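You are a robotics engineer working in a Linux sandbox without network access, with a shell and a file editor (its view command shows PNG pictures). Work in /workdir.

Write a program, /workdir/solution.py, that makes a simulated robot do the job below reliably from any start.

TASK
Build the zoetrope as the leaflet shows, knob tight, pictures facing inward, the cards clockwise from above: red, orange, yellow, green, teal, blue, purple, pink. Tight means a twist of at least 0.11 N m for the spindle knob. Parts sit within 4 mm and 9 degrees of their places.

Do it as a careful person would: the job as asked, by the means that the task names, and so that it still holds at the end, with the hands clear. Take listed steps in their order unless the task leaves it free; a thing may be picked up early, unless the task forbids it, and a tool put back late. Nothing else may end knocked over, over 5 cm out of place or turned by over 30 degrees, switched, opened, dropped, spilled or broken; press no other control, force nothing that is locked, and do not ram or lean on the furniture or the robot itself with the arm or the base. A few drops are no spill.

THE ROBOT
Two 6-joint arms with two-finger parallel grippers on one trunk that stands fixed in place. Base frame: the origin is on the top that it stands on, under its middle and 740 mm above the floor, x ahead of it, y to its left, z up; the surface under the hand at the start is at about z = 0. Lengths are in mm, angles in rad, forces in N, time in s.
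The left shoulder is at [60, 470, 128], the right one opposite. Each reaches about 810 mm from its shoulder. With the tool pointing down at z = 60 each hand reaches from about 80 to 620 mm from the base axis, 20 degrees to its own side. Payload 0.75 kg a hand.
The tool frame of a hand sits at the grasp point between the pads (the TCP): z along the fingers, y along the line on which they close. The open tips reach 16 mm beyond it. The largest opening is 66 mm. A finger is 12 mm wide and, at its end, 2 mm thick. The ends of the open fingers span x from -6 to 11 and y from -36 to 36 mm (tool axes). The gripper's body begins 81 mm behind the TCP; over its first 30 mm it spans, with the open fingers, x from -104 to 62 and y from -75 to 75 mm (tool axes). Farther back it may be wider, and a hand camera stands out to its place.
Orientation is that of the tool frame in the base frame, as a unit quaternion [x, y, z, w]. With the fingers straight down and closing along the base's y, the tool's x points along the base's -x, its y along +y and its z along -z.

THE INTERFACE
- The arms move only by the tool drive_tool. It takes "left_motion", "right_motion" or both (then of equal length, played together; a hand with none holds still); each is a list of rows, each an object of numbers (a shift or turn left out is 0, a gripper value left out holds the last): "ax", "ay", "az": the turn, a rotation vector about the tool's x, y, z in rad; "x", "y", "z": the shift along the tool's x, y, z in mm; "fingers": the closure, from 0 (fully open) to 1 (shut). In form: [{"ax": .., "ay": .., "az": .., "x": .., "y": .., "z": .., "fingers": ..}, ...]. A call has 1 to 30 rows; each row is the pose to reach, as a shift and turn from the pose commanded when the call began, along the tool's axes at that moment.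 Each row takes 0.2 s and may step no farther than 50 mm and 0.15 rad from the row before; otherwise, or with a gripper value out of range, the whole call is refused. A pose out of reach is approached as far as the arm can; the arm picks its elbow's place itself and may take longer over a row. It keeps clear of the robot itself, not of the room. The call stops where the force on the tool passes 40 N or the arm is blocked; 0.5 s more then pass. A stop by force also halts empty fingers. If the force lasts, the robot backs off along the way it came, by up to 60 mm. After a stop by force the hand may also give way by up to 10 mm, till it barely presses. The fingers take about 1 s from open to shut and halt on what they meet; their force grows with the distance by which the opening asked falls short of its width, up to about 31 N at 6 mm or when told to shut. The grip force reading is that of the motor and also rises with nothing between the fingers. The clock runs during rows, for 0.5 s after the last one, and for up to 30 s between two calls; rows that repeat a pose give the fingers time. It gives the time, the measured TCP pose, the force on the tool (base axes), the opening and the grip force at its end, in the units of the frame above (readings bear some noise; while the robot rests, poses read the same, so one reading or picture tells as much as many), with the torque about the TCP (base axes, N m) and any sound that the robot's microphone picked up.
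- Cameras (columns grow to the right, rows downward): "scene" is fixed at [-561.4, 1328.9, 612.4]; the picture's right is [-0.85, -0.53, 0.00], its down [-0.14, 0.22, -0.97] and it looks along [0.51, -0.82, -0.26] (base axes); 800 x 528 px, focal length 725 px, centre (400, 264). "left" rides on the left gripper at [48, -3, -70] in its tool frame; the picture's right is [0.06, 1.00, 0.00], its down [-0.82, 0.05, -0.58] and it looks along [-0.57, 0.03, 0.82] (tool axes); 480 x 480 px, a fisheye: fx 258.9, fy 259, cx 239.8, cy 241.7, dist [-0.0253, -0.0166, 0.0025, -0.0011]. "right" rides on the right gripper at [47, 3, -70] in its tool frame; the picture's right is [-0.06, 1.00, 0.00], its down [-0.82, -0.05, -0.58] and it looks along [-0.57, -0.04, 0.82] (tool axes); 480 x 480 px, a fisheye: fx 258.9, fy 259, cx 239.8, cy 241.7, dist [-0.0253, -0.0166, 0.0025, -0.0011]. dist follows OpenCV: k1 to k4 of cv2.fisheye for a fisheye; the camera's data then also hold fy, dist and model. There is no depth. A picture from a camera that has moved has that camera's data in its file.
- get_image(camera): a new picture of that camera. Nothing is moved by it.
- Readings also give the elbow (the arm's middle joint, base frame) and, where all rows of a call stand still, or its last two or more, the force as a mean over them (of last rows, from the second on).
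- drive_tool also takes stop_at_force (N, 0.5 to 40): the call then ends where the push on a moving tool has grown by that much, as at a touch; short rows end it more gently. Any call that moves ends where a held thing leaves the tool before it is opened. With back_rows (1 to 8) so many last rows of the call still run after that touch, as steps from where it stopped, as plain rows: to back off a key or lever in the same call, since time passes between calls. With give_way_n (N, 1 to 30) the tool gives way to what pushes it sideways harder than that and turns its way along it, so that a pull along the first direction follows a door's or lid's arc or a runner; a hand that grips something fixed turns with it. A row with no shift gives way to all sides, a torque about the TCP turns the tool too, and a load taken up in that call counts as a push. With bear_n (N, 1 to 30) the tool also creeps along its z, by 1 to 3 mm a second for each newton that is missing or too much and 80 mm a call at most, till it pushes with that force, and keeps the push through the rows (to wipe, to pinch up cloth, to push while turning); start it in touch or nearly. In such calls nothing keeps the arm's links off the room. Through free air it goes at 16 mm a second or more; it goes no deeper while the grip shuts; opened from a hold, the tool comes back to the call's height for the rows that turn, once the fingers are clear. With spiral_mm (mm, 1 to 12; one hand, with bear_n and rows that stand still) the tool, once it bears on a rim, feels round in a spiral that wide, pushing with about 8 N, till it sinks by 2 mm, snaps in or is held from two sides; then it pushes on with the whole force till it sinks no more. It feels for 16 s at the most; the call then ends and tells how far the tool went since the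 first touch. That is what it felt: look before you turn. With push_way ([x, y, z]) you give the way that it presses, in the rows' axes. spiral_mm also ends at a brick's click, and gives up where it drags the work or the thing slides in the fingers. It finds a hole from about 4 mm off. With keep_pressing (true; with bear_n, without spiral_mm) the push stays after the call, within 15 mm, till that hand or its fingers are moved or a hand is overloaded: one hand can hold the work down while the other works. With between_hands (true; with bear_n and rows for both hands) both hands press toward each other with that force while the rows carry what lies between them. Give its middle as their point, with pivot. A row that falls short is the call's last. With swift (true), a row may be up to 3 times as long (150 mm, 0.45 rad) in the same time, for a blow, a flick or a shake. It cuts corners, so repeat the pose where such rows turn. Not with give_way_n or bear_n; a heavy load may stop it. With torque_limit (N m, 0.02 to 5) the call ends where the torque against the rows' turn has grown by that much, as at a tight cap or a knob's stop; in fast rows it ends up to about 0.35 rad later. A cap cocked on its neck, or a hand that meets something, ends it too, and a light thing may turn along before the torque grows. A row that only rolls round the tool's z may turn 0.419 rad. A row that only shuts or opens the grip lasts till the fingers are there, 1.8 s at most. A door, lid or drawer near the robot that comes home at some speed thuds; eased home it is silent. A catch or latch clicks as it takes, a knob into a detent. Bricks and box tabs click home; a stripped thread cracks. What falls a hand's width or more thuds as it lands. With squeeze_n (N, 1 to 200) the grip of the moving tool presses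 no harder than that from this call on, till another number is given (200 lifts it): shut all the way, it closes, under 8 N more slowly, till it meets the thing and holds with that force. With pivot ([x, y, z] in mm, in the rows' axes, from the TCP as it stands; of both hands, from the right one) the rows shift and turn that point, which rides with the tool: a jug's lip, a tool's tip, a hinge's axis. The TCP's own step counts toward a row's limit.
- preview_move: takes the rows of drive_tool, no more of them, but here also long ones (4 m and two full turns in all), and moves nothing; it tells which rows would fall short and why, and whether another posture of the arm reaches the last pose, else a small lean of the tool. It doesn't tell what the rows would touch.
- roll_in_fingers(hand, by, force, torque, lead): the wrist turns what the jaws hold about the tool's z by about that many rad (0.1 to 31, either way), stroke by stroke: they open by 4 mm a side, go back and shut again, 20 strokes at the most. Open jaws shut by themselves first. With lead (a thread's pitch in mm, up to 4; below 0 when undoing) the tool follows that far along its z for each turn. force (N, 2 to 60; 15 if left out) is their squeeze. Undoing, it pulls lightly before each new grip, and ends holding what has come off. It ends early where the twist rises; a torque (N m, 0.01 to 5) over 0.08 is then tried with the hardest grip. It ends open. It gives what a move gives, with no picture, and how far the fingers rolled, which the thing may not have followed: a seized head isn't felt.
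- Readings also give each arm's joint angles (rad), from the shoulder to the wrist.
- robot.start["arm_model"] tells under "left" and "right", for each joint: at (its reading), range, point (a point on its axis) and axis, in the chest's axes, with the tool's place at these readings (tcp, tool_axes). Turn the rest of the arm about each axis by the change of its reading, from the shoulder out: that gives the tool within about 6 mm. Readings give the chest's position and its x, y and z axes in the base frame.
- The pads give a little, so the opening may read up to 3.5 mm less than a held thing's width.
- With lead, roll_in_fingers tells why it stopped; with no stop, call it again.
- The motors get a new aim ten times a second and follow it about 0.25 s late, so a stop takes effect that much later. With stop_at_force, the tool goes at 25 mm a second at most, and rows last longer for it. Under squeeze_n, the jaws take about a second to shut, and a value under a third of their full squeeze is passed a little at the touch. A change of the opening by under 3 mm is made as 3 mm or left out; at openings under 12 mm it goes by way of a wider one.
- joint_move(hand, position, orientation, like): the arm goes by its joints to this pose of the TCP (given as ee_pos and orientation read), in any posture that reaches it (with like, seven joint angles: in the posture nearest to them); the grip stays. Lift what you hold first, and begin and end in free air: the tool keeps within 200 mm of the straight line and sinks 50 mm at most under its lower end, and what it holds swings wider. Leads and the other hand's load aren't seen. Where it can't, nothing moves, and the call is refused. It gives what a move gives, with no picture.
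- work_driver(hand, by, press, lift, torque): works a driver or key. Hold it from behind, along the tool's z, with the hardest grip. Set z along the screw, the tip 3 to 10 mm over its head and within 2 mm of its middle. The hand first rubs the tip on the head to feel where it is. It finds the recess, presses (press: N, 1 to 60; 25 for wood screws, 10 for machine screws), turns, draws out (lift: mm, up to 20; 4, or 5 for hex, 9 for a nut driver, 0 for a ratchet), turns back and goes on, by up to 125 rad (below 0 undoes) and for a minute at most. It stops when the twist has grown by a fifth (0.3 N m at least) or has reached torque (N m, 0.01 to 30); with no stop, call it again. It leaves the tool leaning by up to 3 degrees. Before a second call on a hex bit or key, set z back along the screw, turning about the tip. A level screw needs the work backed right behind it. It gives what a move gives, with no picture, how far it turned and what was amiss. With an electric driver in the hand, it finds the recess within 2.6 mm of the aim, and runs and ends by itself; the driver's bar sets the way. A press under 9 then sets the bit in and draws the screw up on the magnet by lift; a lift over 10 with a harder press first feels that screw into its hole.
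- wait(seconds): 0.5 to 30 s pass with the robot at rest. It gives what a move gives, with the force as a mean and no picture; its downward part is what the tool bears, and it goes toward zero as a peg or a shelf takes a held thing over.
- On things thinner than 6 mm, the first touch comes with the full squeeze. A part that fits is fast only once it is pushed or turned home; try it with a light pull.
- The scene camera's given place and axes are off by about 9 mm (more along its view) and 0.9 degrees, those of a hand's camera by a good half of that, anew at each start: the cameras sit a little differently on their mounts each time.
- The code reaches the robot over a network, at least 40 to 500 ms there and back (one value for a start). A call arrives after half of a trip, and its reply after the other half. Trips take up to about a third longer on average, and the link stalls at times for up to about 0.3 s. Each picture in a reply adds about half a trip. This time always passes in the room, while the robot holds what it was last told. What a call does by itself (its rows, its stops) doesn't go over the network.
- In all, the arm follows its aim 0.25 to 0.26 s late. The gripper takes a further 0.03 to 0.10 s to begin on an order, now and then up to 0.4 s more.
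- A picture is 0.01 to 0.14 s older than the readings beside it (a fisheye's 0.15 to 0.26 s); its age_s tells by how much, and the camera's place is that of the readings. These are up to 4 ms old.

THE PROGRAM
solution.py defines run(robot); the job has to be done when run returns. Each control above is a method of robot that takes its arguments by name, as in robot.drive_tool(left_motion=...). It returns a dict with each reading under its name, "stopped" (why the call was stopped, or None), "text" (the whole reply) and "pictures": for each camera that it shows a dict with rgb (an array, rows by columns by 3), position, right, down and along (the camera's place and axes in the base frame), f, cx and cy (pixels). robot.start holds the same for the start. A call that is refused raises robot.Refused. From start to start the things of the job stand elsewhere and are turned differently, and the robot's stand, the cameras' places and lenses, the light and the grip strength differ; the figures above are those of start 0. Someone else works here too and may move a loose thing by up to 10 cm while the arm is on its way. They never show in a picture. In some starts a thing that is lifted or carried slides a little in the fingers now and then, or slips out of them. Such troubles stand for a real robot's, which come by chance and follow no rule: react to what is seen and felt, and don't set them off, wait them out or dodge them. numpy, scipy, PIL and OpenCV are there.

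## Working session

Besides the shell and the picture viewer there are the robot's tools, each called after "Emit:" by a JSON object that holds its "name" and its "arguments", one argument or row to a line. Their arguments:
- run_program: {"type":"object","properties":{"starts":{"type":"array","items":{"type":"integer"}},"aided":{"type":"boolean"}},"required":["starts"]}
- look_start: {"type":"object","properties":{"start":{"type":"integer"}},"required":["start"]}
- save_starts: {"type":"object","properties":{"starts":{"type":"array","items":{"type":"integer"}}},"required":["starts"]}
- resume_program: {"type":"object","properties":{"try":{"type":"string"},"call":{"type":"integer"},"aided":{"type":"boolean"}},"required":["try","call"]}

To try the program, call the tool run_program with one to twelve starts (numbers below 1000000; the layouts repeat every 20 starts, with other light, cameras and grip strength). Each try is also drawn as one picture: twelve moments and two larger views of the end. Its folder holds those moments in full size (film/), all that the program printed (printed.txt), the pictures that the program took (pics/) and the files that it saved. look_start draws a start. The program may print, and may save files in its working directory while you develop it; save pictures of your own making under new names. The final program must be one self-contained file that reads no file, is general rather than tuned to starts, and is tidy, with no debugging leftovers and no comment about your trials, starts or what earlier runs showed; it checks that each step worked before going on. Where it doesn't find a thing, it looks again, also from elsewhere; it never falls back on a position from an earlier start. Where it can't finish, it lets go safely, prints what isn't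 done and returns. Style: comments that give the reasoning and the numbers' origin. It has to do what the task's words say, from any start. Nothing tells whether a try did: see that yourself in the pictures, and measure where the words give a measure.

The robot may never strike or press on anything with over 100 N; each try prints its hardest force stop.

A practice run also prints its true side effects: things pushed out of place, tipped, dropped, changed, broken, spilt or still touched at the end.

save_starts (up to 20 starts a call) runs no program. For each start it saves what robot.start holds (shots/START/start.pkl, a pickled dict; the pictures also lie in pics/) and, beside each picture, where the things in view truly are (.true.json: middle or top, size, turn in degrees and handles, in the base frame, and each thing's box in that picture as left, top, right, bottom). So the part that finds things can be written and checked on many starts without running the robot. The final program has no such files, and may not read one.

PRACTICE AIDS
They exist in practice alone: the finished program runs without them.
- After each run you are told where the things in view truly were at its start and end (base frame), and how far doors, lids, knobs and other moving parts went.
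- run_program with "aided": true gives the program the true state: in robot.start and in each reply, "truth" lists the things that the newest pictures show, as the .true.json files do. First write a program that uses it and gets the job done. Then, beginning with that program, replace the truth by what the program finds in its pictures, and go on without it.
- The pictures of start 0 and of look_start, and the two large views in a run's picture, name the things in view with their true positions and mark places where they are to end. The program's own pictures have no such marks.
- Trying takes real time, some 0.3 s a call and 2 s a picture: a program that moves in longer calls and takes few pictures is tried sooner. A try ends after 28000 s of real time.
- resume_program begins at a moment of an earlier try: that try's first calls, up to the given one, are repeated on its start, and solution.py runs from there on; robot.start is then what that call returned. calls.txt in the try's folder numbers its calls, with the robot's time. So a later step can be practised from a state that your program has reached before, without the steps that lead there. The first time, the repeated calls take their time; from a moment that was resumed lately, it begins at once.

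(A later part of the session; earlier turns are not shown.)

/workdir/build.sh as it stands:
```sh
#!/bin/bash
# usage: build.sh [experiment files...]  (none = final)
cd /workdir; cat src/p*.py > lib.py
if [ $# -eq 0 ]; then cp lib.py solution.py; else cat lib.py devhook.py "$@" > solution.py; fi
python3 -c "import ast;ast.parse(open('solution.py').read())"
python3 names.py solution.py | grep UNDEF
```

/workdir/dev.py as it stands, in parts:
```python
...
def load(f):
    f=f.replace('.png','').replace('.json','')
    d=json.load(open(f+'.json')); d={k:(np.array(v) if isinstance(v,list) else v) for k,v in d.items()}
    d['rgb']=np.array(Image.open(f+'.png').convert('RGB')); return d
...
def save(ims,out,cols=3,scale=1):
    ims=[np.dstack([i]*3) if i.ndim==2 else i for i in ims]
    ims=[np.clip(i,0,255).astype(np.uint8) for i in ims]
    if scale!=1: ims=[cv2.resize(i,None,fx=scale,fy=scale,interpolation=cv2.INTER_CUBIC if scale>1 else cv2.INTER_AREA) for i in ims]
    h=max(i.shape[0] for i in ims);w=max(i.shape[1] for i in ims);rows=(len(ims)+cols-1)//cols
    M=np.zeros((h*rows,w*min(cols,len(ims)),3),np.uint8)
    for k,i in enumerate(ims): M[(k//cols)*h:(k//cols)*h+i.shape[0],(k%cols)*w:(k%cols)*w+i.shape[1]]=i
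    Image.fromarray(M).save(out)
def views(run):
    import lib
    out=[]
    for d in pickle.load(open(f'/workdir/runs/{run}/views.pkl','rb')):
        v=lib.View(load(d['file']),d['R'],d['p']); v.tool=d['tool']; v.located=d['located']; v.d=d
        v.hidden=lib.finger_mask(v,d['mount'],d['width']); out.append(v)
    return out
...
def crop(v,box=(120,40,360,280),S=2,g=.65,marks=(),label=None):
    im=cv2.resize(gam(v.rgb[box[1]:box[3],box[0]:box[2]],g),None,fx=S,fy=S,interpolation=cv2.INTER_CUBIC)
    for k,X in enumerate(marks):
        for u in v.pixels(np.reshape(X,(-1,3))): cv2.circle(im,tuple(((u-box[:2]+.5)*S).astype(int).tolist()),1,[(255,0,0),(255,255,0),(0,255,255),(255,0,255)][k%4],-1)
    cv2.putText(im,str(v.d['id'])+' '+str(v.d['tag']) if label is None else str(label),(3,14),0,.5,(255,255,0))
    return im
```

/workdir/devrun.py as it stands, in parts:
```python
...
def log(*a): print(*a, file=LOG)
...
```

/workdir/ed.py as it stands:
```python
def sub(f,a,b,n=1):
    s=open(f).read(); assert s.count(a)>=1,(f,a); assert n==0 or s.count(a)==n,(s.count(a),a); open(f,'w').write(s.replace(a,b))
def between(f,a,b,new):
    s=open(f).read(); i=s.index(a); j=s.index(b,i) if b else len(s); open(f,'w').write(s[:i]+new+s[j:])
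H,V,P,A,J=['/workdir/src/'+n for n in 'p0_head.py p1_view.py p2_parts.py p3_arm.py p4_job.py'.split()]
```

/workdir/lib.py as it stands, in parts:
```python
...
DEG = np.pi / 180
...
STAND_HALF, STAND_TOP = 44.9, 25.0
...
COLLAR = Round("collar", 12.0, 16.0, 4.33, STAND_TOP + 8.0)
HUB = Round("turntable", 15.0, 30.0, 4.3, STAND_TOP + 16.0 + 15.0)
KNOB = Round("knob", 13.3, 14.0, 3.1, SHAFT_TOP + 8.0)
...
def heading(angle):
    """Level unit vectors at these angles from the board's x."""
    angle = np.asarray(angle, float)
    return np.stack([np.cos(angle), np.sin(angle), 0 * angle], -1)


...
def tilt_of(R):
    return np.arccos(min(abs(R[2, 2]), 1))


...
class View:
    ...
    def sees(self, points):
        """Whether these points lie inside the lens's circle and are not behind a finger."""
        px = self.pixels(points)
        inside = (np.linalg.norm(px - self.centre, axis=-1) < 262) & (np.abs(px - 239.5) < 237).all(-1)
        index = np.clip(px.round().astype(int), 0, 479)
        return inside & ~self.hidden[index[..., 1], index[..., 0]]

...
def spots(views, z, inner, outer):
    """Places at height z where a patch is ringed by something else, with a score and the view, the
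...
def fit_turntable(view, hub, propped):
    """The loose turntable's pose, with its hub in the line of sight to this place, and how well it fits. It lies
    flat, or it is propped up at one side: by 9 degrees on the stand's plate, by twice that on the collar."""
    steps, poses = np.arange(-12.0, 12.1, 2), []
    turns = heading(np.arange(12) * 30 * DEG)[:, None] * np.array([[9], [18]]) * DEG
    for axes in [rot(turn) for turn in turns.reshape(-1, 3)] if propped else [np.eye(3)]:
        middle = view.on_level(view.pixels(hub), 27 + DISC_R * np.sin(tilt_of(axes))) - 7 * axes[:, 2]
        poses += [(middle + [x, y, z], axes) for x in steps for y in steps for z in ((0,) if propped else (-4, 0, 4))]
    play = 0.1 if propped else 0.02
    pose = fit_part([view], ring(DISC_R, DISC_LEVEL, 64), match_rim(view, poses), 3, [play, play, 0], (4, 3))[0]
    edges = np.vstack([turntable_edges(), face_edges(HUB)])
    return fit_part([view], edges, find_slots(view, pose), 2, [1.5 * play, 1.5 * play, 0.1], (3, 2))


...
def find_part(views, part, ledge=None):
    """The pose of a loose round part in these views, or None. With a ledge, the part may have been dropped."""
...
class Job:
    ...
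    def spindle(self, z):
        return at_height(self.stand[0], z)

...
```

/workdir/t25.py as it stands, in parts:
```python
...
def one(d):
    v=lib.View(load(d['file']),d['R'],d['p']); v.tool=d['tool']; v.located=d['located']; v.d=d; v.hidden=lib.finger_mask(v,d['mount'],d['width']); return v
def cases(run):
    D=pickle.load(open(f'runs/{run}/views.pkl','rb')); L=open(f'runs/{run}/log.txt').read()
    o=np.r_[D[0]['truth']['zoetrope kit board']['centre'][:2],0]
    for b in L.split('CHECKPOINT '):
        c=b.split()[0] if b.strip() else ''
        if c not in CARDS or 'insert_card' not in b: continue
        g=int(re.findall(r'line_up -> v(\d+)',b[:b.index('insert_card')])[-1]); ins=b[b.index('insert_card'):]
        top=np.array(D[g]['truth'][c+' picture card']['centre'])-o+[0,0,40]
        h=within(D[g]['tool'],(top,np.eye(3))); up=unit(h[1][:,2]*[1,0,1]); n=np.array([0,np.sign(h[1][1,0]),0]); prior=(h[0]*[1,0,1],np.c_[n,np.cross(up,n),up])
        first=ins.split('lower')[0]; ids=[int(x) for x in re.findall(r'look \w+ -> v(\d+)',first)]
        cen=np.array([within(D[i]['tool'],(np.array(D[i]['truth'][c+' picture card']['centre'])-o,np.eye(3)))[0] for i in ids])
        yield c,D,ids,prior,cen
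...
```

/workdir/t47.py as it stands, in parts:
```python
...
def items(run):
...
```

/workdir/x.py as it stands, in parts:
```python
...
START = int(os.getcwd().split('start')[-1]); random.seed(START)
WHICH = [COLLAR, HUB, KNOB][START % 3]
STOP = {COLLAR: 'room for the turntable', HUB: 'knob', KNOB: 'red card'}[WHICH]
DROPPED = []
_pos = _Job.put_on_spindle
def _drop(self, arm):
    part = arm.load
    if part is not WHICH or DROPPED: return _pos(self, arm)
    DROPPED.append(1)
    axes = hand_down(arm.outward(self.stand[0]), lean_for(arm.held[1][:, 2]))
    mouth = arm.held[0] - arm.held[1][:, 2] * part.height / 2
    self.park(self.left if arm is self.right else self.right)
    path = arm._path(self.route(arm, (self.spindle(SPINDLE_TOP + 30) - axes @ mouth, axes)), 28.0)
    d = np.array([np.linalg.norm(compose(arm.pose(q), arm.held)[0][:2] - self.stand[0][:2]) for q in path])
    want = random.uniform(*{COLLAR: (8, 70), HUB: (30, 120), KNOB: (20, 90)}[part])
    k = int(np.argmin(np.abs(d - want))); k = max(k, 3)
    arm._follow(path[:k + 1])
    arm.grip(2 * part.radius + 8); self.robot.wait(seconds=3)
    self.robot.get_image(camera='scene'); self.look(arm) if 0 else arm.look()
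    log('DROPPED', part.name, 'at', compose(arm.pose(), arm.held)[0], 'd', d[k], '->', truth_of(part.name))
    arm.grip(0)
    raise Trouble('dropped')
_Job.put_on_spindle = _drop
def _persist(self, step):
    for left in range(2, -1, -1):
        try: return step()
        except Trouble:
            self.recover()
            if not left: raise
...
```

Emit:
{"name": "run_program", "arguments": {
  "starts": [12,13,14,15,16,17,18,19,20,21,22,23],
  "aided": true
}}

```text
start 12: the program ran to its end; ended at 194 s after 137 calls; force stops 0; side effects: none; picture: runs/045_start12/film.png
truly, at the start (base frame, mm): bearing collar middle [137.0, -70.0, 8.0], turned 68.0 degrees; slotted turntable middle [320.0, 271.0, 22.0], turned -171.0 degrees; red picture card middle [433.0, 161.0, 49.0], turned -90.0 degrees; orange picture card middle [348.0, -199.0, 49.0], turned -90.0 degrees; yellow picture card middle [433.0, -184.0, 49.0], turned -90.0 degrees; green picture card middle [433.0, 91.0, 49.0], turned -90.0 degrees; teal picture card middle [348.0, -284.0, 49.0], turned -90.0 degrees; blue picture card middle [433.0, -324.0, 49.0], turned -90.0 degrees; purple picture card middle [433.0, 231.0, 49.0], turned -90.0 degrees; pink picture card middle [433.0, -254.0, 49.0], turned -90.0 degrees; spindle knob middle [280.0, -53.0, 14.0], turned 98.0 degrees; spindle stand middle [358.0, -49.0, 45.0], turned -90.0 degrees; zoetrope kit board middle [348.0, -49.0, 13.0], turned -90.0 degrees; zoetrope leaflet middle [639.0, -21.0, 133.0], turned -98.0 degrees
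truly, at the end (base frame, mm): bearing collar middle [358.0, -49.0, 33.0], turned 54.0 degrees; slotted turntable middle [320.0, 271.0, 22.0], turned -171.0 degrees; red picture card middle [433.0, 161.0, 49.0], turned -90.0 degrees; orange picture card middle [348.0, -199.0, 49.0], turned -90.0 degrees; yellow picture card middle [433.0, -184.0, 49.0], turned -90.0 degrees; green picture card middle [433.0, 91.0, 49.0], turned -90.0 degrees; teal picture card middle [348.0, -284.0, 49.0], turned -90.0 degrees; blue picture card middle [433.0, -324.0, 49.0], turned -90.0 degrees; purple picture card middle [433.0, 231.0, 49.0], turned -90.0 degrees; pink picture card middle [433.0, -254.0, 49.0], turned -90.0 degrees; spindle knob middle [280.0, -53.0, 14.0], turned 98.0 degrees; spindle stand middle [358.0, -49.0, 45.0], turned -90.0 degrees; zoetrope kit board middle [348.0, -49.0, 13.0], turned -90.0 degrees
Stopped: dev stop. Not done: room for the turntable, turntable, knob, red card, orange card, yellow card, green card, teal card, blue card, purple card, pink card, straightening the cards

start 13: the program ran to its end; ended at 370 s after 319 calls; force stops 0; side effects: none; picture: runs/045_start13/film.png
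truly, at the start (base frame, mm): bearing collar middle [129.0, -139.0, 8.0], turned 149.0 degrees; slotted turntable middle [286.0, 173.0, 22.0], turned 139.0 degrees; red picture card middle [433.0, 161.0, 49.0], turned -90.0 degrees; orange picture card middle [348.0, -199.0, 49.0], turned -90.0 degrees; yellow picture card middle [433.0, -184.0, 49.0], turned -90.0 degrees; green picture card middle [433.0, 91.0, 49.0], turned -90.0 degrees; teal picture card middle [348.0, -284.0, 49.0], turned -90.0 degrees; blue picture card middle [433.0, -324.0, 49.0], turned -90.0 degrees; purple picture card middle [433.0, 231.0, 49.0], turned -90.0 degrees; pink picture card middle [433.0, -254.0, 49.0], turned -90.0 degrees; spindle knob middle [282.0, -26.0, 14.0], turned 12.0 degrees; spindle stand middle [358.0, -49.0, 45.0], turned -90.0 degrees; zoetrope kit board middle [348.0, -49.0, 13.0], turned -90.0 degrees; zoetrope leaflet middle [638.0, 54.0, 133.0], turned -94.0 degrees
truly, at the end (base frame, mm): slotted turntable middle [338.0, 7.0, 61.0], turned 130.0 degrees; red picture card middle [433.0, 161.0, 49.0], turned -90.0 degrees; orange picture card middle [348.0, -199.0, 49.0], turned -90.0 degrees; yellow picture card middle [433.0, -184.0, 49.0], turned -90.0 degrees; green picture card middle [433.0, 91.0, 49.0], turned -90.0 degrees; teal picture card middle [348.0, -284.0, 49.0], turned -90.0 degrees; blue picture card middle [433.0, -324.0, 49.0], turned -90.0 degrees; purple picture card middle [433.0, 231.0, 49.0], turned -90.0 degrees; pink picture card middle [433.0, -254.0, 49.0], turned -90.0 degrees; spindle knob middle [247.0, 9.0, 14.0], turned 81.0 degrees; spindle stand middle [358.0, -49.0, 45.0], turned -90.0 degrees; zoetrope kit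 board middle [348.0, -49.0, 13.0], turned -90.0 degrees
Stopped: the turntable is nowhere to be seen. Not done: turntable, knob, red card, orange card, yellow card, green card, teal card, blue card, purple card, pink card, straightening the cards

start 14: the program ran to its end; ended at 486 s after 309 calls; force stops 0; side effects: none; picture: runs/045_start14/film.png
truly, at the start (base frame, mm): bearing collar middle [209.0, -167.0, 12.0], turned 130.0 degrees; slotted turntable middle [275.0, 151.0, 22.0], turned 142.0 degrees; red picture card middle [433.0, 161.0, 49.0], turned -90.0 degrees; orange picture card middle [348.0, -199.0, 49.0], turned -90.0 degrees; yellow picture card middle [433.0, -184.0, 49.0], turned -90.0 degrees; green picture card middle [433.0, 91.0, 49.0], turned -90.0 degrees; teal picture card middle [348.0, -284.0, 49.0], turned -90.0 degrees; blue picture card middle [433.0, -324.0, 49.0], turned -90.0 degrees; purple picture card middle [433.0, 231.0, 49.0], turned -90.0 degrees; pink picture card middle [433.0, -254.0, 49.0], turned -90.0 degrees; spindle knob middle [297.0, -241.0, 14.0], turned -81.0 degrees; spindle stand middle [358.0, -49.0, 45.0], turned -90.0 degrees; zoetrope kit board middle [348.0, -49.0, 13.0], turned -90.0 degrees; zoetrope leaflet middle [611.0, -140.0, 133.0], turned -86.0 degrees
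truly, at the end (base frame, mm): slotted turntable middle [358.0, -49.0, 56.0], turned 145.0 degrees; red picture card middle [433.0, 161.0, 49.0], turned -90.0 degrees; orange picture card middle [348.0, -199.0, 49.0], turned -90.0 degrees; yellow picture card middle [433.0, -184.0, 49.0], turned -90.0 degrees; green picture card middle [433.0, 91.0, 49.0], turned -90.0 degrees; teal picture card middle [348.0, -284.0, 49.0], turned -90.0 degrees; blue picture card middle [433.0, -324.0, 49.0], turned -90.0 degrees; purple picture card middle [433.0, 231.0, 49.0], turned -90.0 degrees; pink picture card middle [433.0, -254.0, 49.0], turned -90.0 degrees; spindle knob middle [358.0, -49.0, 79.0], turned -24.0 degrees; spindle stand middle [358.0, -49.0, 45.0], turned -91.0 degrees; zoetrope kit board middle [348.0, -49.0, 13.0], turned -90.0 degrees; zoetrope leaflet middle [611.0, -140.0, 133.0], turned -86.0 degrees
Stopped: dev stop. Not done: red card, orange card, yellow card, green card, teal card, blue card, purple card, pink card, straightening the cards

start 15: the program ran to its end; ended at 149 s after 107 calls; force stops 0; side effects: none; picture: runs/045_start15/film.png
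truly, at the start (base frame, mm): bearing collar middle [166.0, -84.0, 8.0], turned -139.0 degrees; slotted turntable middle [256.0, 165.0, 22.0], turned -34.0 degrees; red picture card middle [433.0, 161.0, 49.0], turned -90.0 degrees; orange picture card middle [348.0, -199.0, 49.0], turned -90.0 degrees; yellow picture card middle [433.0, -184.0, 49.0], turned -90.0 degrees; green picture card middle [433.0, 91.0, 49.0], turned -90.0 degrees; teal picture card middle [348.0, -284.0, 49.0], turned -90.0 degrees; blue picture card middle [433.0, -324.0, 49.0], turned -90.0 degrees; purple picture card middle [433.0, 231.0, 49.0], turned -90.0 degrees; pink picture card middle [433.0, -254.0, 49.0], turned -90.0 degrees; spindle knob middle [291.0, -345.0, 14.0], turned -97.0 degrees; spindle stand middle [358.0, -49.0, 45.0], turned -90.0 degrees; zoetrope kit board middle [348.0, -49.0, 13.0], turned -90.0 degrees; zoetrope leaflet middle [602.0, 33.0, 133.0], turned -88.0 degrees
truly, at the end (base frame, mm): bearing collar middle [358.0, -50.0, 33.0], turned -100.0 degrees; slotted turntable middle [256.0, 165.0, 22.0], turned -34.0 degrees; red picture card middle [433.0, 161.0, 49.0], turned -90.0 degrees; orange picture card middle [348.0, -199.0, 49.0], turned -90.0 degrees; yellow picture card middle [433.0, -184.0, 49.0], turned -90.0 degrees; green picture card middle [433.0, 91.0, 49.0], turned -90.0 degrees; teal picture card middle [348.0, -284.0, 49.0], turned -90.0 degrees; blue picture card middle [433.0, -324.0, 49.0], turned -90.0 degrees; purple picture card middle [433.0, 231.0, 49.0], turned -90.0 degrees; pink picture card middle [433.0, -254.0, 49.0], turned -90.0 degrees; spindle knob middle [291.0, -345.0, 14.0], turned -97.0 degrees;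 spindle stand middle [358.0, -49.0, 45.0], turned -90.0 degrees; zoetrope kit board middle [348.0, -49.0, 13.0], turned -90.0 degrees; zoetrope leaflet middle [602.0, 33.0, 133.0], turned -88.0 degrees
Stopped: dev stop. Not done: room for the turntable, turntable, knob, red card, orange card, yellow card, green card, teal card, blue card, purple card, pink card, straightening the cards

start 16: the program ran to its end; ended at 359 s after 276 calls; force stops 0; side effects: none; picture: runs/045_start16/film.png
truly, at the start (base frame, mm): bearing collar middle [182.0, -133.0, 15.0], turned -90.0 degrees; slotted turntable middle [256.0, 266.0, 22.0], turned 30.0 degrees; red picture card middle [383.0, 161.0, 49.0], turned -90.0 degrees; orange picture card middle [298.0, -199.0, 49.0], turned -90.0 degrees; yellow picture card middle [383.0, -184.0, 49.0], turned -90.0 degrees; green picture card middle [383.0, 91.0, 49.0], turned -90.0 degrees; teal picture card middle [298.0, -284.0, 49.0], turned -90.0 degrees; blue picture card middle [383.0, -324.0, 49.0], turned -90.0 degrees; purple picture card middle [383.0, 231.0, 49.0], turned -90.0 degrees; pink picture card middle [383.0, -254.0, 49.0], turned -90.0 degrees; spindle knob middle [414.0, -133.0, 14.0], turned 171.0 degrees; spindle stand middle [308.0, -49.0, 45.0], turned -90.0 degrees; zoetrope kit board middle [298.0, -49.0, 13.0], turned -90.0 degrees; zoetrope leaflet middle [572.0, -1.0, 133.0], turned -97.0 degrees
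truly, at the end (base frame, mm): bearing collar middle [308.0, -48.0, 33.0], turned -108.0 degrees; slotted turntable middle [296.0, 18.0, 58.0], turned 12.0 degrees; red picture card middle [383.0, 161.0, 49.0], turned -90.0 degrees; orange picture card middle [298.0, -199.0, 49.0], turned -90.0 degrees; yellow picture card middle [383.0, -184.0, 49.0], turned -90.0 degrees; green picture card middle [383.0, 91.0, 49.0], turned -90.0 degrees; teal picture card middle [298.0, -284.0, 49.0], turned -90.0 degrees; blue picture card middle [383.0, -324.0, 49.0], turned -90.0 degrees; purple picture card middle [383.0, 231.0, 49.0], turned -90.0 degrees; pink picture card middle [383.0, -254.0, 49.0], turned -90.0 degrees; spindle knob middle [414.0, -133.0, 14.0], turned 171.0 degrees; spindle stand middle [308.0, -49.0, 45.0], turned -90.0 degrees; zoetrope kit board middle [298.0, -49.0, 13.0], turned -90.0 degrees
Stopped: the turntable is nowhere to be seen. Not done: turntable, knob, red card, orange card, yellow card, green card, teal card, blue card, purple card, pink card, straightening the cards

start 17: the program ran to its end; ended at 454 s after 299 calls; force stops 0; side effects: none; picture: runs/045_start17/film.png
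truly, at the start (base frame, mm): bearing collar middle [153.0, -94.0, 8.0], turned -25.0 degrees; slotted turntable middle [244.0, 163.0, 22.0], turned 160.0 degrees; red picture card middle [433.0, 161.0, 49.0], turned -90.0 degrees; orange picture card middle [348.0, -199.0, 49.0], turned -90.0 degrees; yellow picture card middle [433.0, -184.0, 49.0], turned -90.0 degrees; green picture card middle [433.0, 91.0, 49.0], turned -90.0 degrees; teal picture card middle [348.0, -284.0, 49.0], turned -90.0 degrees; blue picture card middle [433.0, -324.0, 49.0], turned -90.0 degrees; purple picture card middle [433.0, 231.0, 49.0], turned -90.0 degrees; pink picture card middle [433.0, -254.0, 49.0], turned -90.0 degrees; spindle knob middle [236.0, 25.0, 14.0], turned 163.0 degrees; spindle stand middle [358.0, -49.0, 45.0], turned -90.0 degrees; zoetrope kit board middle [348.0, -49.0, 13.0], turned -90.0 degrees; zoetrope leaflet middle [636.0, -168.0, 133.0], turned -85.0 degrees
truly, at the end (base frame, mm): slotted turntable middle [358.0, -49.0, 56.0], turned 159.0 degrees; red picture card middle [433.0, 161.0, 49.0], turned -90.0 degrees; orange picture card middle [348.0, -199.0, 49.0], turned -90.0 degrees; yellow picture card middle [433.0, -184.0, 49.0], turned -90.0 degrees; green picture card middle [433.0, 91.0, 49.0], turned -90.0 degrees; teal picture card middle [348.0, -284.0, 49.0], turned -90.0 degrees; blue picture card middle [433.0, -324.0, 49.0], turned -90.0 degrees; purple picture card middle [433.0, 231.0, 49.0], turned -90.0 degrees; pink picture card middle [433.0, -254.0, 49.0], turned -90.0 degrees; spindle knob middle [358.0, -49.0, 79.0], turned 105.0 degrees; spindle stand middle [358.0, -49.0, 45.0], turned -91.0 degrees; zoetrope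 kit board middle [348.0, -49.0, 13.0], turned -90.0 degrees; zoetrope leaflet middle [636.0, -168.0, 133.0], turned -85.0 degrees
Stopped: dev stop. Not done: red card, orange card, yellow card, green card, teal card, blue card, purple card, pink card, straightening the cards

start 18: the program ran to its end; ended at 141 s after 103 calls; force stops 0; side effects: none; picture: runs/045_start18/film.png
truly, at the start (base frame, mm): bearing collar middle [110.0, -82.0, 8.0], turned 85.0 degrees; slotted turntable middle [230.0, 240.0, 22.0], turned 72.0 degrees; red picture card middle [383.0, 161.0, 49.0], turned -90.0 degrees; orange picture card middle [298.0, -199.0, 49.0], turned -90.0 degrees; yellow picture card middle [383.0, -184.0, 49.0], turned -90.0 degrees; green picture card middle [383.0, 91.0, 49.0], turned -90.0 degrees; teal picture card middle [298.0, -284.0, 49.0], turned -90.0 degrees; blue picture card middle [383.0, -324.0, 49.0], turned -90.0 degrees; purple picture card middle [383.0, 231.0, 49.0], turned -90.0 degrees; pink picture card middle [383.0, -254.0, 49.0], turned -90.0 degrees; spindle knob middle [218.0, 54.0, 14.0], turned -87.0 degrees; spindle stand middle [308.0, -49.0, 45.0], turned -90.0 degrees; zoetrope kit board middle [298.0, -49.0, 13.0], turned -90.0 degrees; zoetrope leaflet middle [565.0, 61.0, 133.0], turned -88.0 degrees
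truly, at the end (base frame, mm): bearing collar middle [307.0, -49.0, 33.0], turned 132.0 degrees; slotted turntable middle [230.0, 240.0, 22.0], turned 72.0 degrees; red picture card middle [383.0, 161.0, 49.0], turned -90.0 degrees; orange picture card middle [298.0, -199.0, 49.0], turned -90.0 degrees; yellow picture card middle [383.0, -184.0, 49.0], turned -90.0 degrees; green picture card middle [383.0, 91.0, 49.0], turned -90.0 degrees; teal picture card middle [298.0, -284.0, 49.0], turned -90.0 degrees; blue picture card middle [383.0, -324.0, 49.0], turned -90.0 degrees; purple picture card middle [383.0, 231.0, 49.0], turned -90.0 degrees; pink picture card middle [383.0, -254.0, 49.0], turned -90.0 degrees; spindle knob middle [218.0, 54.0, 14.0], turned -87.0 degrees; spindle stand middle [308.0, -48.0, 45.0], turned -90.0 degrees; zoetrope kit board middle [298.0, -49.0, 13.0], turned -90.0 degrees; zoetrope leaflet middle [565.0, 61.0, 133.0], turned -88.0 degrees
Stopped: dev stop. Not done: room for the turntable, turntable, knob, red card, orange card, yellow card, green card, teal card, blue card, purple card, pink card, straightening the cards

start 19: the program ran to its end; ended at 214 s after 138 calls; force stops 0; side effects: none; picture: runs/045_start19/film.png
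truly, at the start (base frame, mm): bearing collar middle [168.0, -106.0, 8.0], turned 169.0 degrees; slotted turntable middle [327.0, 136.0, 22.0], turned -108.0 degrees; red picture card middle [433.0, 161.0, 49.0], turned -90.0 degrees; orange picture card middle [348.0, -199.0, 49.0], turned -90.0 degrees; yellow picture card middle [433.0, -184.0, 49.0], turned -90.0 degrees; green picture card middle [433.0, 91.0, 49.0], turned -90.0 degrees; teal picture card middle [348.0, -284.0, 49.0], turned -90.0 degrees; blue picture card middle [433.0, -324.0, 49.0], turned -90.0 degrees; purple picture card middle [433.0, 231.0, 49.0], turned -90.0 degrees; pink picture card middle [433.0, -254.0, 49.0], turned -90.0 degrees; spindle knob middle [477.0, -140.0, 14.0], turned 11.0 degrees; spindle stand middle [358.0, -49.0, 45.0], turned -90.0 degrees; zoetrope kit board middle [348.0, -49.0, 13.0], turned -90.0 degrees; zoetrope leaflet middle [644.0, -135.0, 133.0], turned -100.0 degrees
truly, at the end (base frame, mm): bearing collar middle [357.0, -48.0, 33.0], turned 150.0 degrees; slotted turntable middle [358.0, -48.0, 56.0], turned -152.0 degrees; red picture card middle [433.0, 161.0, 49.0], turned -90.0 degrees; orange picture card middle [348.0, -199.0, 49.0], turned -90.0 degrees; yellow picture card middle [433.0, -184.0, 49.0], turned -90.0 degrees; green picture card middle [433.0, 91.0, 49.0], turned -90.0 degrees; teal picture card middle [348.0, -284.0, 49.0], turned -90.0 degrees; blue picture card middle [433.0, -324.0, 49.0], turned -90.0 degrees; purple picture card middle [433.0, 231.0, 49.0], turned -90.0 degrees; pink picture card middle [433.0, -254.0, 49.0], turned -90.0 degrees; spindle knob middle [477.0, -140.0, 14.0], turned 11.0 degrees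; spindle stand middle [358.0, -48.0, 45.0], turned -90.0 degrees; zoetrope kit board middle [348.0, -49.0, 13.0], turned -90.0 degrees; zoetrope leaflet middle [644.0, -135.0, 133.0], turned -100.0 degrees
Stopped: dev stop. Not done: knob, red card, orange card, yellow card, green card, teal card, blue card, purple card, pink card, straightening the cards

start 20: the program ran to its end; ended at 425 s after 375 calls; force stops 0; side effects: none; picture: runs/045_start20/film.png
truly, at the start (base frame, mm): bearing collar middle [252.0, -110.0, 15.0], turned 69.0 degrees; slotted turntable middle [285.0, 259.0, 22.0], turned 104.0 degrees; red picture card middle [433.0, 161.0, 49.0], turned -90.0 degrees; orange picture card middle [348.0, -199.0, 49.0], turned -90.0 degrees; yellow picture card middle [433.0, -184.0, 49.0], turned -90.0 degrees; green picture card middle [433.0, 91.0, 49.0], turned -90.0 degrees; teal picture card middle [348.0, -284.0, 49.0], turned -90.0 degrees; blue picture card middle [433.0, -324.0, 49.0], turned -90.0 degrees; purple picture card middle [433.0, 231.0, 49.0], turned -90.0 degrees; pink picture card middle [433.0, -254.0, 49.0], turned -90.0 degrees; spindle knob middle [470.0, -397.0, 10.0], turned 97.0 degrees; spindle stand middle [358.0, -49.0, 45.0], turned -90.0 degrees; zoetrope kit board middle [348.0, -49.0, 13.0], turned -90.0 degrees; zoetrope leaflet middle [627.0, -104.0, 133.0], turned -84.0 degrees
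truly, at the end (base frame, mm): slotted turntable middle [357.0, -49.0, 56.0], turned 87.0 degrees; red picture card middle [433.0, 161.0, 49.0], turned -90.0 degrees; orange picture card middle [348.0, -199.0, 49.0], turned -90.0 degrees; yellow picture card middle [433.0, -184.0, 49.0], turned -90.0 degrees; green picture card middle [433.0, 91.0, 49.0], turned -90.0 degrees; teal picture card middle [348.0, -284.0, 49.0], turned -90.0 degrees; blue picture card middle [433.0, -324.0, 49.0], turned -90.0 degrees; purple picture card middle [433.0, 231.0, 49.0], turned -90.0 degrees; pink picture card middle [433.0, -254.0, 49.0], turned -90.0 degrees; spindle stand middle [358.0, -49.0, 45.0], turned -90.0 degrees; zoetrope kit board middle [348.0, -49.0, 13.0], turned -90.0 degrees; zoetrope leaflet middle [627.0, -104.0, 133.0], turned -84.0 degrees
Stopped: the knob is nowhere to be seen. Not done: knob, red card, orange card, yellow card, green card, teal card, blue card, purple card, pink card, straightening the cards

start 21: the program ran to its end; ended at 165 s after 155 calls; force stops 0; side effects: none; picture: runs/045_start21/film.png
truly, at the start (base frame, mm): bearing collar middle [135.0, -113.0, 8.0], turned 36.0 degrees; slotted turntable middle [264.0, 150.0, 22.0], turned -115.0 degrees; red picture card middle [433.0, 161.0, 49.0], turned -90.0 degrees; orange picture card middle [348.0, -199.0, 49.0], turned -90.0 degrees; yellow picture card middle [433.0, -184.0, 49.0], turned -90.0 degrees; green picture card middle [433.0, 91.0, 49.0], turned -90.0 degrees; teal picture card middle [348.0, -284.0, 49.0], turned -90.0 degrees; blue picture card middle [433.0, -324.0, 49.0], turned -90.0 degrees; purple picture card middle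 [433.0, 231.0, 49.0], turned -90.0 degrees; pink picture card middle [433.0, -254.0, 49.0], turned -90.0 degrees; spindle knob middle [275.0, -103.0, 14.0], turned 178.0 degrees; spindle stand middle [358.0, -49.0, 45.0], turned -90.0 degrees; zoetrope kit board middle [348.0, -49.0, 13.0], turned -90.0 degrees; zoetrope leaflet middle [653.0, -136.0, 133.0], turned -94.0 degrees
truly, at the end (base frame, mm): bearing collar middle [357.0, -49.0, 33.0], turned -17.0 degrees; slotted turntable middle [264.0, 150.0, 22.0], turned -115.0 degrees; red picture card middle [433.0, 161.0, 49.0], turned -90.0 degrees; orange picture card middle [348.0, -199.0, 49.0], turned -90.0 degrees; yellow picture card middle [433.0, -184.0, 49.0], turned -90.0 degrees; green picture card middle [433.0, 91.0, 49.0], turned -90.0 degrees; teal picture card middle [348.0, -284.0, 49.0], turned -90.0 degrees; blue picture card middle [433.0, -324.0, 49.0], turned -90.0 degrees; purple picture card middle [433.0, 231.0, 49.0], turned -90.0 degrees; pink picture card middle [433.0, -254.0, 49.0], turned -90.0 degrees; spindle knob middle [275.0, -103.0, 14.0], turned 178.0 degrees; spindle stand middle [357.0, -49.0, 45.0], turned -90.0 degrees; zoetrope kit board middle [348.0, -49.0, 13.0], turned -90.0 degrees
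Stopped: dev stop. Not done: room for the turntable, turntable, knob, red card, orange card, yellow card, green card, teal card, blue card, purple card, pink card, straightening the cards

start 22: the program ran to its end; ended at 208 s after 158 calls; force stops 0; side effects: none; picture: runs/045_start22/film.png
truly, at the start (base frame, mm): bearing collar middle [209.0, -67.0, 15.0], turned -21.0 degrees; slotted turntable middle [250.0, 272.0, 22.0], turned 2.0 degrees; red picture card middle [383.0, 161.0, 49.0], turned -90.0 degrees; orange picture card middle [298.0, -199.0, 49.0], turned -90.0 degrees; yellow picture card middle [383.0, -184.0, 49.0], turned -90.0 degrees; green picture card middle [383.0, 91.0, 49.0], turned -90.0 degrees; teal picture card middle [298.0, -284.0, 49.0], turned -90.0 degrees; blue picture card middle [383.0, -324.0, 49.0], turned -90.0 degrees; purple picture card middle [383.0, 231.0, 49.0], turned -90.0 degrees; pink picture card middle [383.0, -254.0, 49.0], turned -90.0 degrees; spindle knob middle [173.0, -219.0, 14.0], turned -122.0 degrees; spindle stand middle [308.0, -49.0, 45.0], turned -90.0 degrees; zoetrope kit board middle [298.0, -49.0, 13.0], turned -90.0 degrees; zoetrope leaflet middle [603.0, 17.0, 133.0], turned -85.0 degrees
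truly, at the end (base frame, mm): slotted turntable middle [308.0, -49.0, 56.0], turned 1.0 degrees; red picture card middle [383.0, 161.0, 49.0], turned -90.0 degrees; orange picture card middle [298.0, -199.0, 49.0], turned -90.0 degrees; yellow picture card middle [383.0, -184.0, 49.0], turned -90.0 degrees; green picture card middle [383.0, 91.0, 49.0], turned -90.0 degrees; teal picture card middle [298.0, -284.0, 49.0], turned -90.0 degrees; blue picture card middle [383.0, -324.0, 49.0], turned -90.0 degrees; purple picture card middle [383.0, 231.0, 49.0], turned -90.0 degrees; pink picture card middle [383.0, -254.0, 49.0], turned -90.0 degrees; spindle knob middle [173.0, -219.0, 14.0], turned -122.0 degrees; spindle stand middle [308.0, -49.0, 45.0], turned -90.0 degrees; zoetrope kit board middle [298.0, -49.0, 13.0], turned -90.0 degrees
Stopped: dev stop. Not done: knob, red card, orange card, yellow card, green card, teal card, blue card, purple card, pink card, straightening the cards

start 23: the program ran to its end; ended at 626 s after 459 calls; force stops 0; side effects: none; picture: runs/045_start23/film.png
truly, at the start (base frame, mm): bearing collar middle [149.0, -152.0, 8.0], turned 46.0 degrees; slotted turntable middle [296.0, 233.0, 22.0], turned 17.0 degrees; red picture card middle [433.0, 161.0, 49.0], turned -90.0 degrees; orange picture card middle [348.0, -199.0, 49.0], turned -90.0 degrees; yellow picture card middle [433.0, -184.0, 49.0], turned -90.0 degrees; green picture card middle [433.0, 91.0, 49.0], turned -90.0 degrees; teal picture card middle [348.0, -284.0, 49.0], turned -90.0 degrees; blue picture card middle [433.0, -324.0, 49.0], turned -90.0 degrees; purple picture card middle [433.0, 231.0, 49.0], turned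 -90.0 degrees; pink picture card middle [433.0, -254.0, 49.0], turned -90.0 degrees; spindle knob middle [381.0, -384.0, 14.0], turned -20.0 degrees; spindle stand middle [358.0, -49.0, 45.0], turned -90.0 degrees; zoetrope kit board middle [348.0, -49.0, 13.0], turned -90.0 degrees; zoetrope leaflet middle [619.0, 75.0, 133.0], turned -96.0 degrees
truly, at the end (base frame, mm): slotted turntable middle [358.0, -48.0, 56.0], turned 3.0 degrees; red picture card middle [433.0, 161.0, 49.0], turned -90.0 degrees; orange picture card middle [348.0, -199.0, 49.0], turned -90.0 degrees; yellow picture card middle [433.0, -184.0, 49.0], turned -90.0 degrees; green picture card middle [433.0, 91.0, 49.0], turned -90.0 degrees; teal picture card middle [348.0, -284.0, 49.0], turned -90.0 degrees; blue picture card middle [433.0, -324.0, 49.0], turned -90.0 degrees; purple picture card middle [433.0, 231.0, 49.0], turned -90.0 degrees; pink picture card middle [433.0, -254.0, 49.0], turned -90.0 degrees; spindle stand middle [358.0, -49.0, 45.0], turned -90.0 degrees; zoetrope kit board middle [348.0, -49.0, 13.0], turned -90.0 degrees; zoetrope leaflet middle [619.0, 75.0, 133.0], turned -96.0 degrees
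Stopped: the knob is nowhere to be seen. Not done: knob, red card, orange card, yellow card, green card, teal card, blue card, purple card, pink card, straightening the cards
```

```bash
cd /workdir; for k in 12 13 14 15 16 17 18 19 20 21 22 23; do echo -n "$k "; grep -h DROPPED runs/045_start$k/log.txt | cut -c1-120; grep TROUBLE runs/045_start$k/log.txt | grep "^mount" | cut -c15-100 | tr '\n' ';'; echo; done; cat > t62.py <<'E'
from t25 import *
ims=[]
for k,nm in ((13,'turntable'),(16,'turntable'),(20,'knob'),(23,'knob')):
    D=pickle.load(open(f'runs/045_start{k}/views.pkl','rb')); L=open(f'runs/045_start{k}/log.txt').read()
    i=int(re.findall(r'look \w+ -> v(\d+)',L[L.index('DROPPED'):])[0]); o=np.r_[D[0]['truth']['zoetrope kit board']['centre'][:2],0]
    T=[t for n,t in D[-1]['truth'].items() if n.endswith(nm)][0]; print(k,i,np.array(T['centre'])-o,T['tilt'],T.get('size'))
    ims+=[crop(one(D[j]),(0,0,480,480),0.8,label=(k,j)) for j in (i,i+1)]
save(ims,'v/a.png',4)
E
python3 t62.py
```

```text
12 DROPPED collar at [-32.1 -15.2 120.4] d 45.024117030610014 -> T:[-33. -16.  33.] y60 t0
dropped;
13 DROPPED turntable at [ -6.8  46.8 128.8] d 48.40984474411525 -> T:[-10.  56.  61.] y130 t36
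dropped;the turntable is nowhere to be seen;the turntable is nowhere to be seen;
14 DROPPED knob at [  2.7 -32.6 120.4] d 35.5764350792162 -> T:[  5. -37.  56.] y-25 t0
dropped;
15 DROPPED collar at [-67.9 -14.6 121.2] d 80.35144711334183 -> T:[-68. -15.  15.] y-154 t0
dropped;
16 DROPPED turntable at [ -0.6  59.6 126.8] d 61.54664773070893 -> T:[-2. 67. 58.] y12 t33
dropped;the turntable is nowhere to be seen;the turntable is nowhere to be seen;
17 DROPPED knob at [-35.4  27.7 120. ] d 55.561649941449865 -> T:[-35.  28.  55.] y147 t0
dropped;
18 DROPPED collar at [-13.5  -3.5 121.1] d 25.873548012996306 -> T:[-14.  -4.  33.] y125 t0
dropped;
19 DROPPED turntable at [ -7.4  92.8 126.1] d 93.20476745818272 -> T:[-7. 96. 33.] y-117 t9
dropped;
20 DROPPED knob at [ 35.6 -76.6 121.3] d 82.33076354723026 -> T:[  52. -106.   14.] y-19 t180
dropped;the knob is nowhere to be seen;the knob is nowhere to be seen;
21 DROPPED collar at [-11.4  -7.1 121.4] d 21.992563253648733 -> T:[-12.  -8.  33.] y-13 t0
dropped;
22 DROPPED turntable at [-11.8 123.3 127.1] d 125.96517909185089 -> T:[-12. 126.  27.] y-11 t4
dropped;
23 DROPPED knob at [ 15.5 -79.8 119.6] d 84.13047304384305 -> T:[  19. -116.   14.] y-47 t180
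dropped;the knob is nowhere to be seen;the knob is nowhere to be seen;
13 31 [-10.  56.  61.] 36 [144.0, 144.0, 30.0]
16 24 [-2. 67. 58.] 33 [144.0, 144.0, 30.0]
20 33 [  52. -106.   14.] 180 [27.0, 27.0, 14.0]
23 33 [  19. -116.   14.] 180 [27.0, 27.0, 14.0]
```

View /workdir/v/a.png

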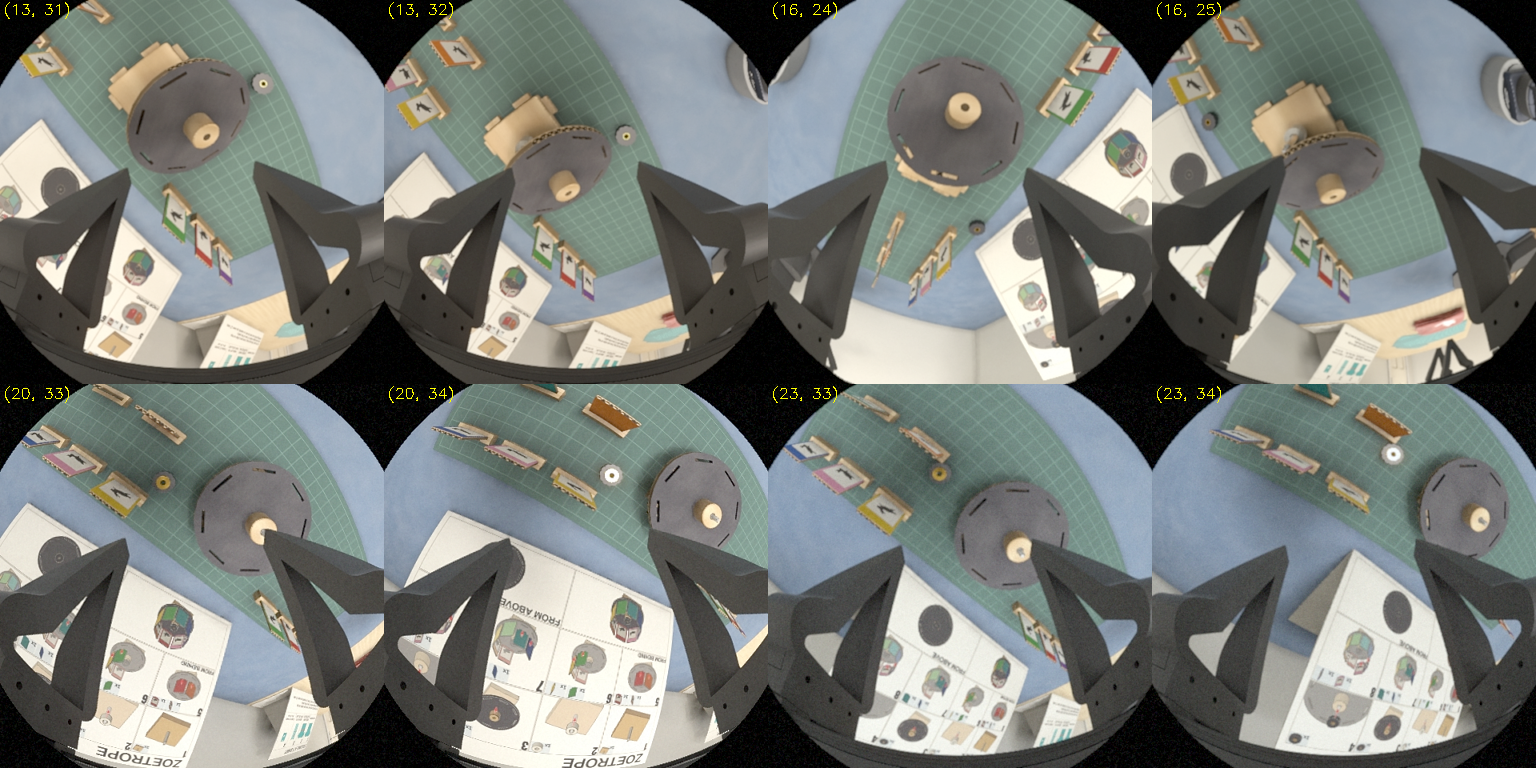

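```bash
cd /workdir && python3 - <<'E'
from ed import *
sub(P,'''flat, or it is propped up at one side: by 9 degrees on the stand's plate, by twice that on the collar."""''','''flat, or it is propped up at one side: by 9 degrees on the stand's plate, and by up to 36 on the spindle."""''')
sub(P,'''heading(np.arange(12) * 30 * DEG)[:, None] * np.array([[9], [18]]) * DEG''','''heading(np.arange(16) * np.pi / 8)[:, None] * np.array([[9], [18], [27], [36]]) * DEG''')
E
./build.sh devrun.py x.py
cat > t63.py <<'E'
from t25 import *
import time
for k,i0 in ((13,31),(16,24)):
    D=pickle.load(open(f'runs/045_start{k}/views.pkl','rb')); part=HUB
    o=np.r_[D[0]['truth']['zoetrope kit board']['centre'][:2],0]
    for i in range(i0,min(len(D),i0+8)):
        v=one(D[i]); T=[t for n,t in D[i]['truth'].items() if n.endswith(part.name)][0]; tr=np.array(T['centre'])-o
        ledge=np.array([10,0,STAND_TOP]); t0=time.time()
        r=find_part([v],part,ledge); t1=time.time()-t0
        ms=[[round(s,2)]+[round(fit_turntable(v,pl,pr)[1],2) for pr in (False,True)] for s, pl, _ in spots([v], 28.0, (wooden, 4, 12), (grey, 34, 54))[:3]]
        print(k,i,'sees',v.sees(tr),None if r is None else (r[0]-tr,round(tilt_of(r[1])/DEG,1),T['tilt']),str(ms),'%.1fs'%t1)
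E
python3 t63.py | sed 's/np.float..//g;s/array//g'
```

```text
13 31 sees True (([ 0.4, -0.9,  0.2]), (35.4), 36) [[(0.84), (0.18), (0.73)], [(0.37), (0.17), (0.18)], [(0.37), (0.15), (0.2)]] 1.2s
13 32 sees True (([ 0.6, -0.5, -0.3]), (35.7), 36) [[(0.77), (0.24), (0.75)], [(0.37), (0.21), (0.23)], [(0.32), (0.27), (0.21)]] 1.1s
13 33 sees True None [[(0.97), (0.28), (0.42)], [(0.26), (0.24), (0.27)]] 0.7s
13 34 sees True (([ 0.7, -0.8, -0.4]), (35.2), 36) [[(0.87), (0.28), (0.85)]] 0.4s
13 35 sees True None [[(0.54), (0.23), (0.41)], [(0.31), (0.23), (0.25)], [(0.31), (0.26), (0.25)]] 1.1s
13 36 sees False None [[(0.39), (0.27), (0.31)], [(0.34), (0.28), (0.31)], [(0.29), (0.28), (0.29)]] 1.0s
13 37 sees True (([ 0.2, -1.8,  2.4]), (35.8), 36) [[(0.37), (0.26), (0.56)], [(0.27), (0.24), (0.27)]] 0.7s
13 38 sees False None [] 0.1s
16 24 sees True (([0.5, 0.4, 0.1]), (32.6), 33) [[(0.96), (0.17), (0.81)], [(0.36), (0.14), (0.16)], [(0.34), (0.16), (0.22)]] 1.0s
16 25 sees True None [[(0.66), (0.18), (0.47)], [(0.36), (0.17), (0.25)], [(0.34), (0.23), (0.22)]] 1.1s
16 26 sees True (([ 0.4,  0.2, -0.3]), (32.8), 33) [[(0.96), (0.25), (0.83)], [(0.3), (0.18), (0.23)], [(0.28), (0.17), (0.25)]] 1.1s
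16 27 sees True None [[(0.69), (0.21), (0.3)], [(0.4), (0.22), (0.25)], [(0.34), (0.18), (0.24)]] 0.9s
16 28 sees True (([ 0.5,  0. , -0.3]), (32.3), 33) [[(0.89), (0.27), (0.89)]] 0.5s
16 29 sees True None [[(0.4), (0.17), (0.31)], [(0.32), (0.25), (0.27)], [(0.29), (0.27), (0.22)]] 1.2s
16 30 sees True (([ 0.2,  0.1, -0. ]), (32.9), 33) [[(0.9), (0.3), (0.87)], [(0.28), (0.27), (0.25)]] 0.8s
16 31 sees True None [[(0.33), (0.24), (0.28)], [(0.26), (0.27), (0.21)]] 0.7s
```

```bash
cd /workdir && cat > t64.py <<'E'
import pickle,glob,numpy as np,re
for d in sorted(glob.glob('runs/0[2-4]*_start*')):
    try: D=pickle.load(open(d+'/views.pkl','rb'))
    except Exception: continue
    if not D[0]['truth'] or D[0]['n']>5: continue
    out=[]
    for a,b in zip(D,D[1:]):
        for n,t in b['truth'].items():
            if n in a['truth']:
                p,q=np.array(a['truth'][n]['centre']),np.array(t['centre'])
                if np.linalg.norm(p-q)>8 and abs(p[2]-q[2])<9 and q[2]<(52 if 'card' in n else 25 if not('leaflet' in n or 'stand' in n) else 200): out.append((n.split()[-1] if 'card' not in n else n.split()[0],b['n'],int(np.linalg.norm(p-q))))
    if out: print(d[5:],out)
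E
python3 t64.py
```

```text
022_start4 [('collar', 31, 86)]
035_start116 [('turntable', 77, 9)]
035_start124 [('collar', 32, 70)]
040_start548 [('turntable', 81, 30)]
043_start552 [('turntable', 142, 178)]
043_start638 [('collar', 47, 72)]
044_start0 [('collar', 59, 31)]
045_start12 [('collar', 73, 56)]
045_start15 [('collar', 59, 115)]
045_start20 [('knob', 128, 251)]
045_start23 [('knob', 129, 219)]
```

```bash
cd /workdir && python3 - <<'E'
s=open('x_drop.py').read()
s=s.replace("WHICH = [COLLAR, HUB, KNOB][START % 3]","WHICH = HUB if START in (313, 316) else None")
s=s.replace("STOP = {COLLAR: 'room for the turntable', HUB: 'knob', KNOB: 'red card'}[WHICH]\n","")
s=s.replace("HUB: (30, 120)","HUB: (40, 60)")
s=s[:s.index('def _persist')]
open('x.py','w').write(s)
E
./build.sh devrun.py x.py; head -8 x.py
```

```text
# experiment: drop a round part somewhere along the last stretch to the spindle
import os, random
START = int(os.getcwd().split('start')[-1]); random.seed(START)
WHICH = HUB if START in (313, 316) else None
DROPPED = []
_pos = _Job.put_on_spindle
def _drop(self, arm):
    part = arm.load
```

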